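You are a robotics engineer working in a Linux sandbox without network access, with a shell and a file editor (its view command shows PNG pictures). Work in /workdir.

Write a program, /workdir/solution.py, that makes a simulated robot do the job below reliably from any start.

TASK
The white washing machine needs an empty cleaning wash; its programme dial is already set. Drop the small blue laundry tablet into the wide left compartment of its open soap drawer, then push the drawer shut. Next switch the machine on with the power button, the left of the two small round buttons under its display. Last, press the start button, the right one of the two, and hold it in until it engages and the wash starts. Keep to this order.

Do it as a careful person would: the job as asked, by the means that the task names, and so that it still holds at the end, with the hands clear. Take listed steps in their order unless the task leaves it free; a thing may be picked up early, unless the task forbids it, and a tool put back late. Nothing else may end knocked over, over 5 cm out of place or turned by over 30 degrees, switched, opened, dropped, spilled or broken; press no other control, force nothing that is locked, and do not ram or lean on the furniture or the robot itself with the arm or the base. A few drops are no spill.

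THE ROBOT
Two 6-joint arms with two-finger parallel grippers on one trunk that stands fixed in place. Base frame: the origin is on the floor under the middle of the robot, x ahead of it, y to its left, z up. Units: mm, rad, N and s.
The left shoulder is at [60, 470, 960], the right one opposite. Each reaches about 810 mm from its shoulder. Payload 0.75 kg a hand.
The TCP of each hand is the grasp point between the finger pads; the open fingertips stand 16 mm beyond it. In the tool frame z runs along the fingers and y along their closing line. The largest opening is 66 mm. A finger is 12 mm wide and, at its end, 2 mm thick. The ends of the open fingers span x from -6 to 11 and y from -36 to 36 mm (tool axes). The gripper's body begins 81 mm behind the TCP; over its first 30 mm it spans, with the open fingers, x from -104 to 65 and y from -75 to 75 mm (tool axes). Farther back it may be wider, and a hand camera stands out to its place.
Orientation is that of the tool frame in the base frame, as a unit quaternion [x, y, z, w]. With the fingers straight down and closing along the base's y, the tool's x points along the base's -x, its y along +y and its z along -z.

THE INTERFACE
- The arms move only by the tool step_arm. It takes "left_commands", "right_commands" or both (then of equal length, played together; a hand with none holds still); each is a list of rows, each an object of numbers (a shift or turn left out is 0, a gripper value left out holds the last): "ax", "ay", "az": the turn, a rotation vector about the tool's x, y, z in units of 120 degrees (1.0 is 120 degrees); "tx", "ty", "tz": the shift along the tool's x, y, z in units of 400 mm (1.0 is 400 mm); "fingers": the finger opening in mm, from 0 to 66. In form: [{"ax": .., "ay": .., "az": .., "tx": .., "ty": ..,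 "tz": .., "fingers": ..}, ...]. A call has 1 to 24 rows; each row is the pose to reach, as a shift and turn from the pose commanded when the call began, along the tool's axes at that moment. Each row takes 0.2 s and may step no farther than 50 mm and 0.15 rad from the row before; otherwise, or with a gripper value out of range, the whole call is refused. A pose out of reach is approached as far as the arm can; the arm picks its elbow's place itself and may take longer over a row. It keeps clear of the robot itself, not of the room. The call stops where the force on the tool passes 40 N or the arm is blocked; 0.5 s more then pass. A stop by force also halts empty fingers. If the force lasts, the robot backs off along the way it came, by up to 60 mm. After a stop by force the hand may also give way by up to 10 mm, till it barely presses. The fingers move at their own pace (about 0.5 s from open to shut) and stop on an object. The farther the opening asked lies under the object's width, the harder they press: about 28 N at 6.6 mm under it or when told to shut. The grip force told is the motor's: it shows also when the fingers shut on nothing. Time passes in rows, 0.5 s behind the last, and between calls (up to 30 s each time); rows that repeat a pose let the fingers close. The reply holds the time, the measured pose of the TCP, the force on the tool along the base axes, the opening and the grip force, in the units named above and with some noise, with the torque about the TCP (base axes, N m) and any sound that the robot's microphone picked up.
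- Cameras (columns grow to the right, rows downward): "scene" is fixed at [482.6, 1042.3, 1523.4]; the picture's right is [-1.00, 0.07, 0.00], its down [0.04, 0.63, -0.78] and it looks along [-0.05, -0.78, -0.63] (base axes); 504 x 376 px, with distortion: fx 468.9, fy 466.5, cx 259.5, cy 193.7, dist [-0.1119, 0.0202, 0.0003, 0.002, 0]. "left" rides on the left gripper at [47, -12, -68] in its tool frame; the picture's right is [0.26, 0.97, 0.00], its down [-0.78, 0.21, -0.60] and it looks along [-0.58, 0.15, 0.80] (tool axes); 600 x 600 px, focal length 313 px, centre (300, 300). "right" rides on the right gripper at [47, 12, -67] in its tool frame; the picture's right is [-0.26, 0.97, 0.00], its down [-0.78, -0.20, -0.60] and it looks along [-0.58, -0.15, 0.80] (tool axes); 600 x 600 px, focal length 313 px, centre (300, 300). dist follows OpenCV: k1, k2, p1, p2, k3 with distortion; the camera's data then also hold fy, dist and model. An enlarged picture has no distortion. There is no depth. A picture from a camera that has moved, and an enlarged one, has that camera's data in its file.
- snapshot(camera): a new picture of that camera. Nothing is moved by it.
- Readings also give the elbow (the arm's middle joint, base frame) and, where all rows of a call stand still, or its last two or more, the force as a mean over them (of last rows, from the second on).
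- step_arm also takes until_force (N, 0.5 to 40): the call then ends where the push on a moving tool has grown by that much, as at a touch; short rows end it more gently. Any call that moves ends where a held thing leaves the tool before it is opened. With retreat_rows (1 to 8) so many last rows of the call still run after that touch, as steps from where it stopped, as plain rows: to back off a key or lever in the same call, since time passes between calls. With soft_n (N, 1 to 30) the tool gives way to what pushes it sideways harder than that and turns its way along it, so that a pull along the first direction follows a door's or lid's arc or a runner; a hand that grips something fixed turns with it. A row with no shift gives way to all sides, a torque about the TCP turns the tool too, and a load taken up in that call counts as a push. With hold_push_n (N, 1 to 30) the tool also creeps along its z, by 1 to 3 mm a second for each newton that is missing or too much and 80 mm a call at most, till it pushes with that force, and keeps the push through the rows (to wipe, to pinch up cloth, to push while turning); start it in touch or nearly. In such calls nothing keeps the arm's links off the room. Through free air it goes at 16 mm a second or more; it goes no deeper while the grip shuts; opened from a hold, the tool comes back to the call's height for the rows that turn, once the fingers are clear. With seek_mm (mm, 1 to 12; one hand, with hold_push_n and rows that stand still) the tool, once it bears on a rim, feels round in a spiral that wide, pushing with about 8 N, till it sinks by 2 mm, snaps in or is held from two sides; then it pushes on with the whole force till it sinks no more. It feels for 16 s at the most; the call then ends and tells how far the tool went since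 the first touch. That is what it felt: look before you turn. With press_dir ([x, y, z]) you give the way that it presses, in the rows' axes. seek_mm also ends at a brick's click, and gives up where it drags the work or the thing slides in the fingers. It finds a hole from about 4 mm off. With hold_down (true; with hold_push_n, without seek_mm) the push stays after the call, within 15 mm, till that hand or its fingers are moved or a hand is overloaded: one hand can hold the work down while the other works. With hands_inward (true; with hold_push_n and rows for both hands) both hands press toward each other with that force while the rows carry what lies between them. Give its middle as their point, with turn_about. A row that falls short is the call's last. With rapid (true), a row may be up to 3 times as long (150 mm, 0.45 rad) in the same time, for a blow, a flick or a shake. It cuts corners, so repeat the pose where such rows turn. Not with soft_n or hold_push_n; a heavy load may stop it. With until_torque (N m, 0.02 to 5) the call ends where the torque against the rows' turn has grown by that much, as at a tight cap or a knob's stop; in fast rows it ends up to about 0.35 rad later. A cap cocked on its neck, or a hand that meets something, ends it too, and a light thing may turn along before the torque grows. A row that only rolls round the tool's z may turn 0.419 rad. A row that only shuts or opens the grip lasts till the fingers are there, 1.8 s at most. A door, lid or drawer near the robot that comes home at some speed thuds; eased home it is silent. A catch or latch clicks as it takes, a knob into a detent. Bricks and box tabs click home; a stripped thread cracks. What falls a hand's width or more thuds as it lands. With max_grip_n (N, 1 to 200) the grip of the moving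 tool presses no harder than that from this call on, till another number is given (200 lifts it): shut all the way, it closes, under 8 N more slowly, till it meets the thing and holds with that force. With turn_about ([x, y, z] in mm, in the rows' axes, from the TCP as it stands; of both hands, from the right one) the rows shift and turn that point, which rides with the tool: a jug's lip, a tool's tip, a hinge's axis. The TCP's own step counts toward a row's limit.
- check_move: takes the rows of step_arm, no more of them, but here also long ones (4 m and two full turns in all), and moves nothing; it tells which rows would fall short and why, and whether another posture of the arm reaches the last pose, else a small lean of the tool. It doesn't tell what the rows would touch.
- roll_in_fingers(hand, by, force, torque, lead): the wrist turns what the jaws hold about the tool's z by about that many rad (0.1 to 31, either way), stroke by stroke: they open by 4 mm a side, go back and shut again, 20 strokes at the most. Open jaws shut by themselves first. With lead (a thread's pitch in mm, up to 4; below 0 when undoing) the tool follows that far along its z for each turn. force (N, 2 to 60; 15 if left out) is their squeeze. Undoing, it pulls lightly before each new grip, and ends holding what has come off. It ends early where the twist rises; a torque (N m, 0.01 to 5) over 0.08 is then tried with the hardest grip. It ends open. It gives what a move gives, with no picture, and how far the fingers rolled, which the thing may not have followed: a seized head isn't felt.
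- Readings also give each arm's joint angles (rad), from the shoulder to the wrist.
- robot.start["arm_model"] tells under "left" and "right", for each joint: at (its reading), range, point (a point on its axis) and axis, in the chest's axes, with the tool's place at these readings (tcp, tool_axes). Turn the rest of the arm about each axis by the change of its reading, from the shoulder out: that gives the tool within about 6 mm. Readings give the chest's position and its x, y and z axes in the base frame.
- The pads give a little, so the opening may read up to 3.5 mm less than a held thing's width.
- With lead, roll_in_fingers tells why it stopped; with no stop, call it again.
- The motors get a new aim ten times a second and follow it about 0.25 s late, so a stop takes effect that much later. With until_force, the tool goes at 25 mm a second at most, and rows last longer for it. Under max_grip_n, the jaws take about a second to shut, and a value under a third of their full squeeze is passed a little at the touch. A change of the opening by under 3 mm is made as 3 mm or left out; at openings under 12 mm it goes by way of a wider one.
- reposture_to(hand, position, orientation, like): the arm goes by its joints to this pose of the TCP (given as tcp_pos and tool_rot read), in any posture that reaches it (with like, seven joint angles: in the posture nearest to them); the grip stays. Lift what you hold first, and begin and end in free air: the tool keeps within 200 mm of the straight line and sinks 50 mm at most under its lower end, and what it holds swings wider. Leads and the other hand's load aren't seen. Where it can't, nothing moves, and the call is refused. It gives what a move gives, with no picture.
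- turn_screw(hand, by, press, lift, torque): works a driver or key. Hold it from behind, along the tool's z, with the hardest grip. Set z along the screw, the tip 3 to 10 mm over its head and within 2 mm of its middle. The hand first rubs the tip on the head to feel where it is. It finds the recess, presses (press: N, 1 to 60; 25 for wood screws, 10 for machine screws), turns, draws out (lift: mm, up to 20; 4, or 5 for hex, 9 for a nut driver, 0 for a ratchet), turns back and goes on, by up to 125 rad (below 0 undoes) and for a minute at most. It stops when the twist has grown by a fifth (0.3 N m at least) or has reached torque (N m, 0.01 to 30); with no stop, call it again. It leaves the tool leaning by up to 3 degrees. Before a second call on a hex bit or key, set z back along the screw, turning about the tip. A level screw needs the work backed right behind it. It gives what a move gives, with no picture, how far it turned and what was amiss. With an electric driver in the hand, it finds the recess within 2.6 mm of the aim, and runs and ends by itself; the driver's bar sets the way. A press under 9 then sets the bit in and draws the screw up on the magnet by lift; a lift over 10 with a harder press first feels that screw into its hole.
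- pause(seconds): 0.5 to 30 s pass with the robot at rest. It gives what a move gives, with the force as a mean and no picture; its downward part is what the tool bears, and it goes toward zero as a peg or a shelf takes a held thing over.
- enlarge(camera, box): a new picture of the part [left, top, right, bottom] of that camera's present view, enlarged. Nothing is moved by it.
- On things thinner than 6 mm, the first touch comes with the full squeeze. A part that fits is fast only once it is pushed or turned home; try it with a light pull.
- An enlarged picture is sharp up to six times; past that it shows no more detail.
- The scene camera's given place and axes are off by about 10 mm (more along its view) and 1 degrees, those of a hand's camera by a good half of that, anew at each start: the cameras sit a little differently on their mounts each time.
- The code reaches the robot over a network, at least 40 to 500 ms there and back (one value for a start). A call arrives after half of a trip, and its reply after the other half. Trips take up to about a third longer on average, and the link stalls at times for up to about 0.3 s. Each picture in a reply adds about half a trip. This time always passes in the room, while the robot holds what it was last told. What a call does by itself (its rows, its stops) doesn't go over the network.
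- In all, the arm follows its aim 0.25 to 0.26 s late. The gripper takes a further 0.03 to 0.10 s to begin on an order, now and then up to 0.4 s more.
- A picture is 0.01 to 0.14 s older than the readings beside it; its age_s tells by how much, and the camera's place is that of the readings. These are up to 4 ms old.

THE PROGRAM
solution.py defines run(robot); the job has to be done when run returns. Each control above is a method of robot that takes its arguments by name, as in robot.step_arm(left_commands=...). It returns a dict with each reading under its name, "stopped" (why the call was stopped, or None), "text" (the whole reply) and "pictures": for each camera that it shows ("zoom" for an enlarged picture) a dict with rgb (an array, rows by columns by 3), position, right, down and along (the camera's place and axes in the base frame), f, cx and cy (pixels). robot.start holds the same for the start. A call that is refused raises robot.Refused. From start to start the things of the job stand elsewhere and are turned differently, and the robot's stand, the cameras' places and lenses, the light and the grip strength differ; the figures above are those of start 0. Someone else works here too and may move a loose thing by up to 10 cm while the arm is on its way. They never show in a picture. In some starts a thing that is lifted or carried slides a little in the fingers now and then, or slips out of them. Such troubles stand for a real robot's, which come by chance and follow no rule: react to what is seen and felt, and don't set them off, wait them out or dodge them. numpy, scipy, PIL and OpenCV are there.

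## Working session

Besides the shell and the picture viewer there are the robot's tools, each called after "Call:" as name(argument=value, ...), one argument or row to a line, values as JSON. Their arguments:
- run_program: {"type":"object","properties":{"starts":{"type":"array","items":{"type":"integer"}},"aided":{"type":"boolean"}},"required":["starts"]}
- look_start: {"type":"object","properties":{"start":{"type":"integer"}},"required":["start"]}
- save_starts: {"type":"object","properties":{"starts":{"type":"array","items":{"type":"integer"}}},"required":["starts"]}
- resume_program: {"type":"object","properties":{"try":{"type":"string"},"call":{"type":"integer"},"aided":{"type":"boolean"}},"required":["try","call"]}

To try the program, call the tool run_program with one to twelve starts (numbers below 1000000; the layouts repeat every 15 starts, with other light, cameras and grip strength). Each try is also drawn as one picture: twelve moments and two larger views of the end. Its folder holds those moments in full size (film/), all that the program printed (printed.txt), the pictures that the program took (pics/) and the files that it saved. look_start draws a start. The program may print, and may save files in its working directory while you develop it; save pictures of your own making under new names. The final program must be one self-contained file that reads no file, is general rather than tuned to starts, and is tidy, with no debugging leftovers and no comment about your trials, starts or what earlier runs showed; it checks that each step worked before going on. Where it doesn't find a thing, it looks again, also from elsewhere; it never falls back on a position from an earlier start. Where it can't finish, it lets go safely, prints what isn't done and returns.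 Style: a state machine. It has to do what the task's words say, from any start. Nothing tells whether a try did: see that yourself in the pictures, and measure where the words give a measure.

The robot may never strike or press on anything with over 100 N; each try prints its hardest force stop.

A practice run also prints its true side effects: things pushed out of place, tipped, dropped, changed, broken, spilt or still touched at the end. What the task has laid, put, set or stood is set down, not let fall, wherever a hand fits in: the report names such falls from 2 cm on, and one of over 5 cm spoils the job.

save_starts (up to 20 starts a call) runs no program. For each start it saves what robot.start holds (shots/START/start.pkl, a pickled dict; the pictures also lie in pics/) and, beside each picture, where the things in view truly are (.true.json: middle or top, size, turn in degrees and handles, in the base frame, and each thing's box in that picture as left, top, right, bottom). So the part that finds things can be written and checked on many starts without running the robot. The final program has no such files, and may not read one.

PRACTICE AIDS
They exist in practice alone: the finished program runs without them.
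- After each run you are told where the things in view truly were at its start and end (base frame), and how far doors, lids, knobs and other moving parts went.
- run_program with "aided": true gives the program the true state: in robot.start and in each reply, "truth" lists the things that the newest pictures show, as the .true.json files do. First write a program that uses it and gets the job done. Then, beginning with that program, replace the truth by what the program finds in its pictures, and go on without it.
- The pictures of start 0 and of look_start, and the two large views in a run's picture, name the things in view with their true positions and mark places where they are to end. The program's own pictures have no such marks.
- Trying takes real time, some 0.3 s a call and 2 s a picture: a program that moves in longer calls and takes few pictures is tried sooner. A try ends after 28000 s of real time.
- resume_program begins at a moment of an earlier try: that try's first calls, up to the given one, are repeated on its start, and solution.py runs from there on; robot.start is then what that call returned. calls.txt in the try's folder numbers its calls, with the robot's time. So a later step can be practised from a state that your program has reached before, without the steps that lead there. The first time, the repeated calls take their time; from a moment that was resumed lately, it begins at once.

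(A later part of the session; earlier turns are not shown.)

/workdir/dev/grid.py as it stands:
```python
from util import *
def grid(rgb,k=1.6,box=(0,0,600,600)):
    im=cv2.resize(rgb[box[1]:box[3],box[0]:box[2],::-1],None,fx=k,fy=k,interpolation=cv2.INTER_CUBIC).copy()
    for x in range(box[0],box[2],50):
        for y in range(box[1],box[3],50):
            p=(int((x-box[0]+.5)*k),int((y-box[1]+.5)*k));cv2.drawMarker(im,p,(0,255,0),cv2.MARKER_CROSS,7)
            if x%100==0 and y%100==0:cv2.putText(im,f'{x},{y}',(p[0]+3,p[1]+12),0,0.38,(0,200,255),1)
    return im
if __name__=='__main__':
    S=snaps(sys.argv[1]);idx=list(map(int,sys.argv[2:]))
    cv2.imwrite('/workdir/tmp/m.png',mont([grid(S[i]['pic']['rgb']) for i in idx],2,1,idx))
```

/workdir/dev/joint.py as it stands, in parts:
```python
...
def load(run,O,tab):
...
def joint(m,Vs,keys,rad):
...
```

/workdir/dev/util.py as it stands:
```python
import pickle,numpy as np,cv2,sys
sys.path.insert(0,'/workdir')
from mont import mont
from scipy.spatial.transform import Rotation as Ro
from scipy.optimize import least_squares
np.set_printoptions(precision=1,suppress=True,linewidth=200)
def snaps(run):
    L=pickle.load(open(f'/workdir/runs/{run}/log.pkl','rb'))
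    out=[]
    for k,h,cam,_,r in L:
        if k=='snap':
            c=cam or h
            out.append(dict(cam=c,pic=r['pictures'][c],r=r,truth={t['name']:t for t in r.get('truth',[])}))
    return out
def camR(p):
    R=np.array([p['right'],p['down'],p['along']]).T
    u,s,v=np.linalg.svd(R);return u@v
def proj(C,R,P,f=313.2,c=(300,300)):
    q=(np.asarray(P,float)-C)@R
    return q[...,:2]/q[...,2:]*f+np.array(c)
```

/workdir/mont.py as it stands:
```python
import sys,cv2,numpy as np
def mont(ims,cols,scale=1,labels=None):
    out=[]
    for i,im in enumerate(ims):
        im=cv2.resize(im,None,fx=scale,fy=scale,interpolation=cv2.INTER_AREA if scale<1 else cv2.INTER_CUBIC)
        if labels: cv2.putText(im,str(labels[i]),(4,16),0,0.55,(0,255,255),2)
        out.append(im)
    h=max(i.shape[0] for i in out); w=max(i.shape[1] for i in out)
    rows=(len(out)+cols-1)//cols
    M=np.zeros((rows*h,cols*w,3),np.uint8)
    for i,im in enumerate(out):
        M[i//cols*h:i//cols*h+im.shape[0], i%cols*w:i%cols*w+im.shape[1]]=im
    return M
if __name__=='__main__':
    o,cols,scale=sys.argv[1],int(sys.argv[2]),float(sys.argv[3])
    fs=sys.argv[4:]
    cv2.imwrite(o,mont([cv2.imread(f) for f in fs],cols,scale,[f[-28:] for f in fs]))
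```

View /workdir/tmp/m.png

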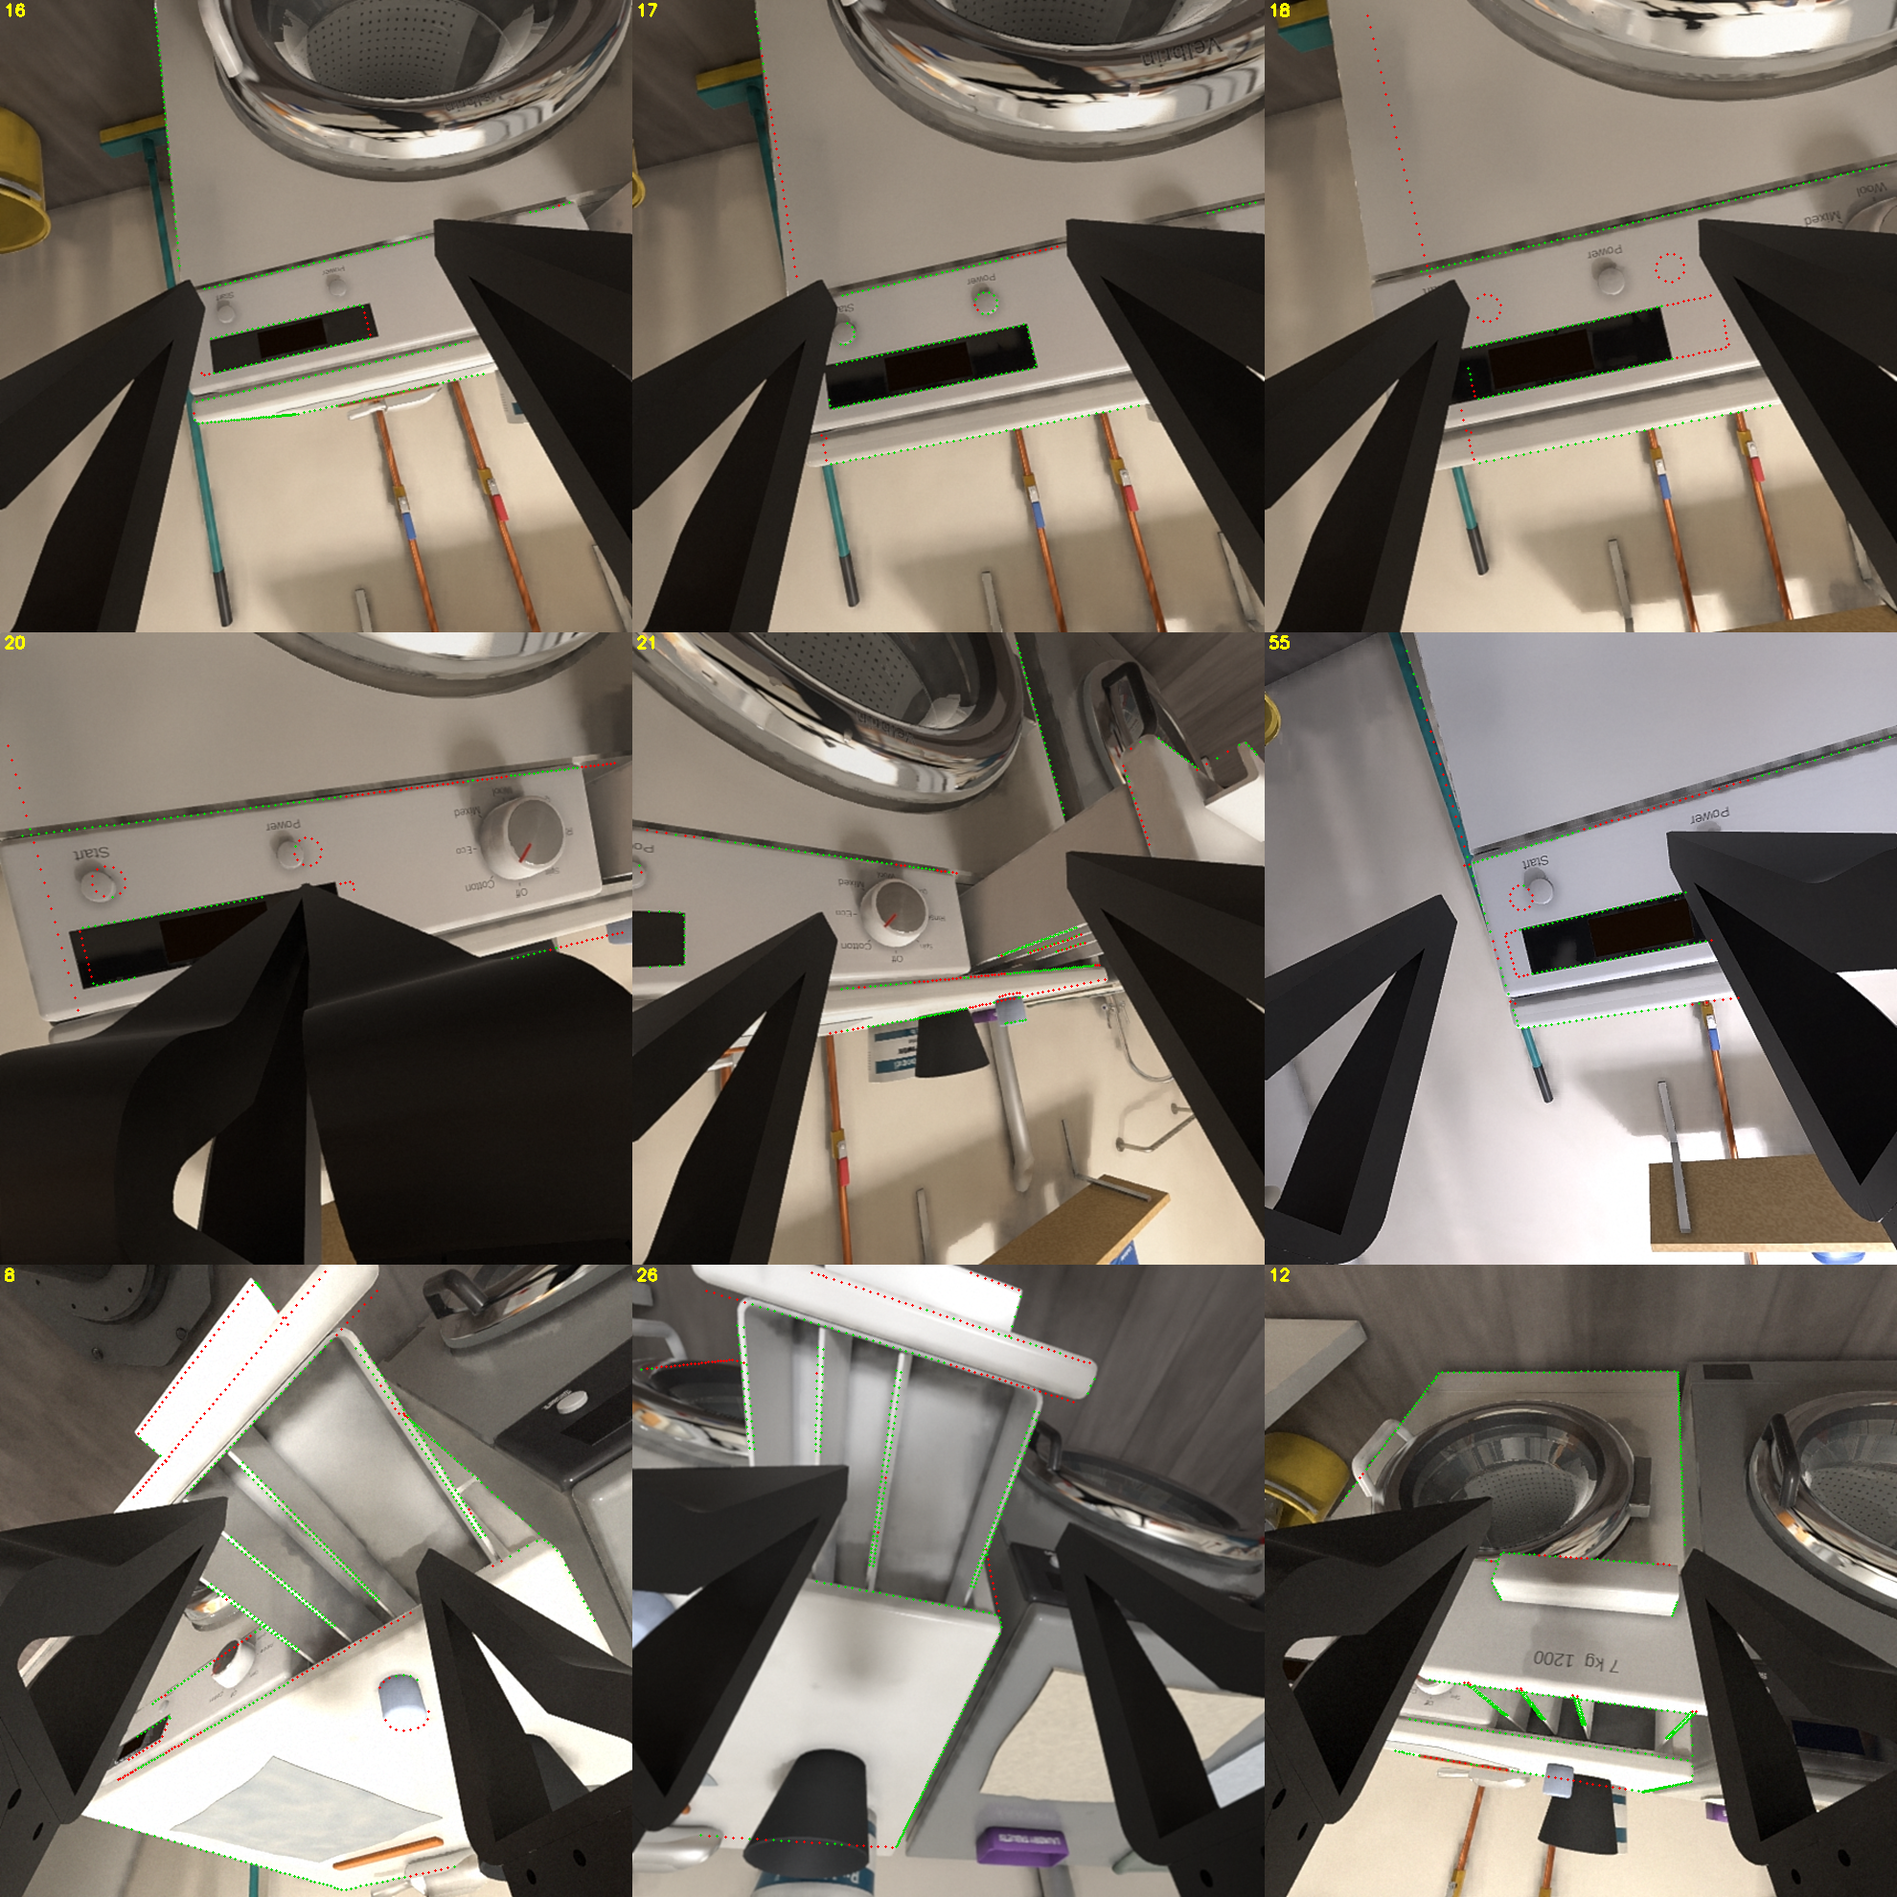

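```bash
cd /workdir/dev; cat > kin.py <<'E'
from util import *
class Kin:
    def __init__(s,start,h):
        m=start['arm_model'][h];s.at=np.array(m['at']);s.ax=np.array(m['axis']);s.pt=np.array(m['point'])+start['chest position'];s.tcp=np.array(m['tcp'])+start['chest position']
        u,_,v=np.linalg.svd(np.array(m['tool_axes']).T);s.R=u@v;s.rng=np.array(m['range']);s.J=[0,1,3,4,5,6]
    def fk(s,q,jac=False):
        R=np.eye(3);t=np.zeros(3);A=[];Pp=[]
        for j in s.J:
            a=R@s.ax[j]/np.linalg.norm(s.ax[j]);p=R@s.pt[j]+t;Q=Ro.from_rotvec(a*(q[j]-s.at[j])).as_matrix();R=Q@R;t=Q@(t-p)+p;A.append(a);Pp.append(p)
        p=R@s.tcp+t
        if jac:return p,R@s.R,np.array([np.r_[np.cross(a,p-o),a] for a,o in zip(A,Pp)]).T
        return p,R@s.R
    def ik(s,p,R,q):
        q=np.array(q,float)
        for _ in range(60):
            p0,R0,J=s.fk(q,True);e=np.r_[p-p0,Ro.from_matrix(R@R0.T).as_rotvec()*200];J=J*np.r_[1,1,1,200,200,200][:,None]
            d=np.linalg.solve(J.T@J+np.eye(6)*4,J.T@e);q[s.J]+=d*min(1,.3/max(1e-9,np.abs(d).max()));q=np.clip(q,s.rng[:,0],s.rng[:,1])
            if np.linalg.norm(e)<.02:break
        return q,np.linalg.norm(e)
E
cat > a5.py <<'E'
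from joint import *
from kin import Kin
m,Vs=pickle.load(open('/workdir/tmp/joint.pkl','rb'))
for st,idx in ((6,[0,1,2,3,5,6,8,9,11,12]),(2,[23,24,25,27,28,29,30,31,32,34,35]),(7,range(46,53))):
    K=Kin(pickle.load(open(f'/workdir/shots/{st}/start.pkl','rb')),'left');A=[];b=[]
    for i in idx:
        v=Vs[i];q=v.last['left_joint angles'];p,R,J=K.fk(q,True);tcp=np.array(v.last['left_tcp_pos'])
        dR=Ro.from_rotvec(np.radians(v.x[3:])).as_matrix();pt=v.C+dR@(tcp-v.O-v.C0)
        e=np.r_[pt-(tcp-v.O),v.x[3:]];A.append(J*np.r_[[np.pi/180]*3,1,1,1][:,None]);b.append(e);print(st,i,'fk-read',p-tcp,'true-read tcp',e,'q',np.degrees(q))
    W=np.r_[[1/1.5]*3,[1/.3]*3];x=np.linalg.lstsq(np.vstack([a*W[:,None] for a in A]),np.concatenate([e*W for e in b]),rcond=None)[0];print('offsets',x)
    for a,e in zip(A,b):print('   res',e-a@x)
E
python3 a5.py
```

```text
6 0 fk-read [ 0.2  0.  -0.1] true-read tcp [ 5.2 -7.4 -3.8 -1.3 -2.1  3.3] q [38.8  0.5  0.  96.1  0.2 84.5 38.6]
6 1 fk-read [-0.3  0.5 -0.1] true-read tcp [ 4.3 -7.  -3.9 -1.4 -1.9  3.3] q [42.7 16.3  0.  72.3  0.1 90.3 42.7]
6 2 fk-read [-0.   0.1 -0.6] true-read tcp [ 4.3 -7.5 -3.7 -1.1 -2.   3.4] q [36.  26.2  0.  58.3  0.1 95.5 36.2]
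6 3 fk-read [ 0.6  0.4 -0.5] true-read tcp [ 0.6 -5.9 -2.3 -1.4 -2.1  3.3] q [35.2 26.8  0.  69.9  0.  82.9 34.9]
6 5 fk-read [ 0.  -0.3 -0. ] true-read tcp [ 2.8 -5.2 -1.6 -1.4 -2.1  3.3] q [31.5 34.2  0.  65.4  0.  79.8 31.6]
6 6 fk-read [0.1 0.3 0.1] true-read tcp [ 3.  -5.5 -1.4 -1.3 -2.2  3.3] q [31.5 34.2  0.  66.7 -0.1 79.2 31.4]
6 8 fk-read [0.2 0.5 0. ] true-read tcp [-0.6 -7.  -1.4 -1.  -1.8  3.4] q [ 33.6  30.1   0.   70.9  -0.1  81.  -25.9]
6 9 fk-read [ 0.1  0.1 -0.1] true-read tcp [ 3.5 -5.6 -2.2 -0.6 -2.2  3.2] q [33.6 27.3  0.  72.3  0.1 80.3 92.7]
6 11 fk-read [-0.4  0.4 -0.9] true-read tcp [ 3.5 -7.9  1.4 -2.4 -1.5  3. ] q [ 40.8  -7.7   0.  131.3  -5.6  46.8  24.1]
6 12 fk-read [ 0.   0.5 -0.5] true-read tcp [-0.2 -8.   0.9 -3.3 -0.2  2.1] q [ 58.1  11.8   0.  128.8 -29.4  26.3  63.4]
offsets [ 0.5 -0.2  0.6 -0.2 -2.8  3.8]
   res [ 1.3 -1.3 -1.4 -0.1 -0.1 -0. ]
   res [ 1.1  0.2 -2.   0.  -0.1 -0. ]
   res [ 0.2 -0.4 -1.8  0.1 -0.   0. ]
   res [-3.1  1.  -0.5 -0.2 -0.1 -0. ]
   res [-1.2  1.6  0.1 -0.4 -0.1 -0. ]
   res [-0.9  1.3  0.4 -0.2 -0.1 -0. ]
   res [-4.4 -0.3  0.6 -0.   0.3  0.1]
   res [-0.4  1.  -0.3  0.5 -0.2 -0.1]
   res [ 0.9 -2.1  2.  -0.2 -0.   0.1]
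   res [ 3.3 -0.3  0.9  0.1 -0.4  0. ]
2 23 fk-read [0.3 0.  0.6] true-read tcp [ 5.6  3.3 -2.8  1.5  1.7 -0.1] q [ 31.8  -5.4   0.  103.1   0.3  83.1  31.8]
2 24 fk-read [-0.2  0.   0.4] true-read tcp [ 5.5  5.2 -3.   1.7  1.5 -0. ] q [38.9  9.5  0.  81.9  0.  87.4 38.7]
2 25 fk-read [-0.3  0.3 -0.2] true-read tcp [ 4.2  4.  -2.6  1.4  1.8  0. ] q [30.2 19.6  0.  69.2  0.  91.2 30.5]
2 27 fk-read [-0.6 -0.2 -0.5] true-read tcp [ 3.   2.8 -1.9  1.4  1.7 -0. ] q [26.6 26.3  0.  65.6  0.3 88.6 26.4]
2 28 fk-read [-0.5 -0.2  0.1] true-read tcp [ 3.1  3.3 -1.1  1.2  1.7  0. ] q [26.6 28.7  0.  74.   0.  77.1 26.5]
2 29 fk-read [-0.5 -0.2 -0.1] true-read tcp [ 2.6  3.2 -0.7  1.3  1.7  0. ] q [26.8 29.1  0.  75.4 -0.2 75.3 26.7]
2 30 fk-read [ 0.   0.2 -0.4] true-read tcp [ 2.7  3.  -0.6  1.4  1.7 -0.1] q [26.9 29.4  0.  75.5 -0.2 75.5 27.1]
2 31 fk-read [-0.3  0.  -0.3] true-read tcp [ 3.7  1.5 -0.5  1.2  1.  -0. ] q [ 28.1  24.3   0.   80.3   0.2  77.4 -31.6]
2 32 fk-read [-0.2  0.4 -0.5] true-read tcp [ 1.6  3.6 -1.5  1.   2.3 -0.1] q [28.5 22.1  0.  80.6  0.3 77.4 87.5]
2 34 fk-read [-0.6  0.1 -0.1] true-read tcp [4.5 1.8 0.5 1.7 1.3 0.5] q [ 31.8 -12.6   0.  136.7  -3.2  46.   13.6]
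2 35 fk-read [-0.3 -0.1  0. ] true-read tcp [9.4 5.9 0.1 2.1 0.3 0.9] q [ 51.4   6.4   0.  136.8 -29.6  22.4  58.2]
offsets [-0.5  1.6 -2.2 -0.3  2.6 -0.4]
   res [ 2.   1.  -4.8  0.2  0.1 -0.1]
   res [ 1.9  2.2 -2.6  0.2  0.1 -0.1]
   res [ 1.6 -0.2 -1.   0.1  0.1 -0.1]
   res [ 0.9 -1.9  0.4  0.2  0.  -0.1]
   res [ 0.7 -1.3  1.7 -0.   0.   0. ]
   res [ 0.1 -1.4  2.1  0.  -0.  -0. ]
   res [ 0.3 -1.6  2.2  0.2 -0.  -0.1]
   res [ 0.9 -2.6  1.5 -0.  -0.7 -0.1]
   res [-1.3 -0.4  0.5 -0.3  0.7 -0.1]
   res [ 0.   0.4 -0.9  0.3 -0.3  0.4]
   res [ 1.1  4.7  2.  -0.2  0.2  0.3]
7 46 fk-read [-0.3 -0.3  0.1] true-read tcp [11.4  8.5 -4.9  3.5  0.7 -0.3] q [51.1 12.4  0.  79.3  0.  89.  51. ]
7 47 fk-read [-0.1 -0.1  0.1] true-read tcp [ 7.9  5.1 -2.7  3.   1.6 -0.3] q [35.4  9.   0.  86.   0.  86.2 35.3]
7 48 fk-read [ 0.1  0.1 -0.1] true-read tcp [ 7.2  5.1 -2.2  2.9  1.5 -0.6] q [35.1  9.   0.  97.4  0.2 72.1 35. ]
7 49 fk-read [ 0.1  0.  -0.1] true-read tcp [ 6.   4.  -1.4  2.7  1.8 -0.5] q [30.9 19.4  0.  85.1  0.4 75.4 30.8]
7 50 fk-read [-0.1  0.   0.2] true-read tcp [ 6.   4.4 -2.   2.6  1.7 -0.1] q [31.2 21.8  0.  91.6 -9.7 54.1 36.1]
7 51 fk-read [-0.5  0.1 -0.7] true-read tcp [ 6.3  3.9 -6.3  3.   1.5 -0.6] q [38.5 21.1  0.  90.1 -3.3 42.   5.6]
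7 52 fk-read [-0.3 -0.4 -0. ] true-read tcp [  6.9  -1.3 -11.    2.9   1.5  -0.6] q [38.6 23.6  0.  85.9 -5.4 23.7  7. ]
offsets [-0.3  2.4 -3.1 -1.5  3.6 -0.4]
   res [ 4.4  5.3 -3.4  0.3  0.1 -0.1]
   res [ 1.7  0.4 -2.   0.1  0.1 -0.1]
   res [ 0.5  1.  -0.9 -0.  -0.  -0.1]
   res [ 0.5 -1.4  1.8 -0.   0.1  0. ]
   res [-0.4 -1.2  3.2 -0.4  0.1  0. ]
   res [-0.5  0.6  1.7 -0.1  0.3 -0.2]
   res [-1.  -3.1  0.2 -0.4  0.4 -0.4]
```

```bash
cd /workdir/dev; python3 - <<'E'
from grid import *
A=snaps('004_start6');B=snaps('003_start7');C=snaps('004_start2')
ims=[grid(A[17]['pic']['rgb'],3.2,(150,200,450,450)),grid(B[10]['pic']['rgb'],3.2,(150,150,450,400)),grid(C[18]['pic']['rgb'],3.2,(150,150,450,400)),grid(C[22]['pic']['rgb'],3.2,(150,150,450,400))]
cv2.imwrite('/workdir/tmp/m.png',mont(ims,2,1))
E
```

```text
(no output)
```

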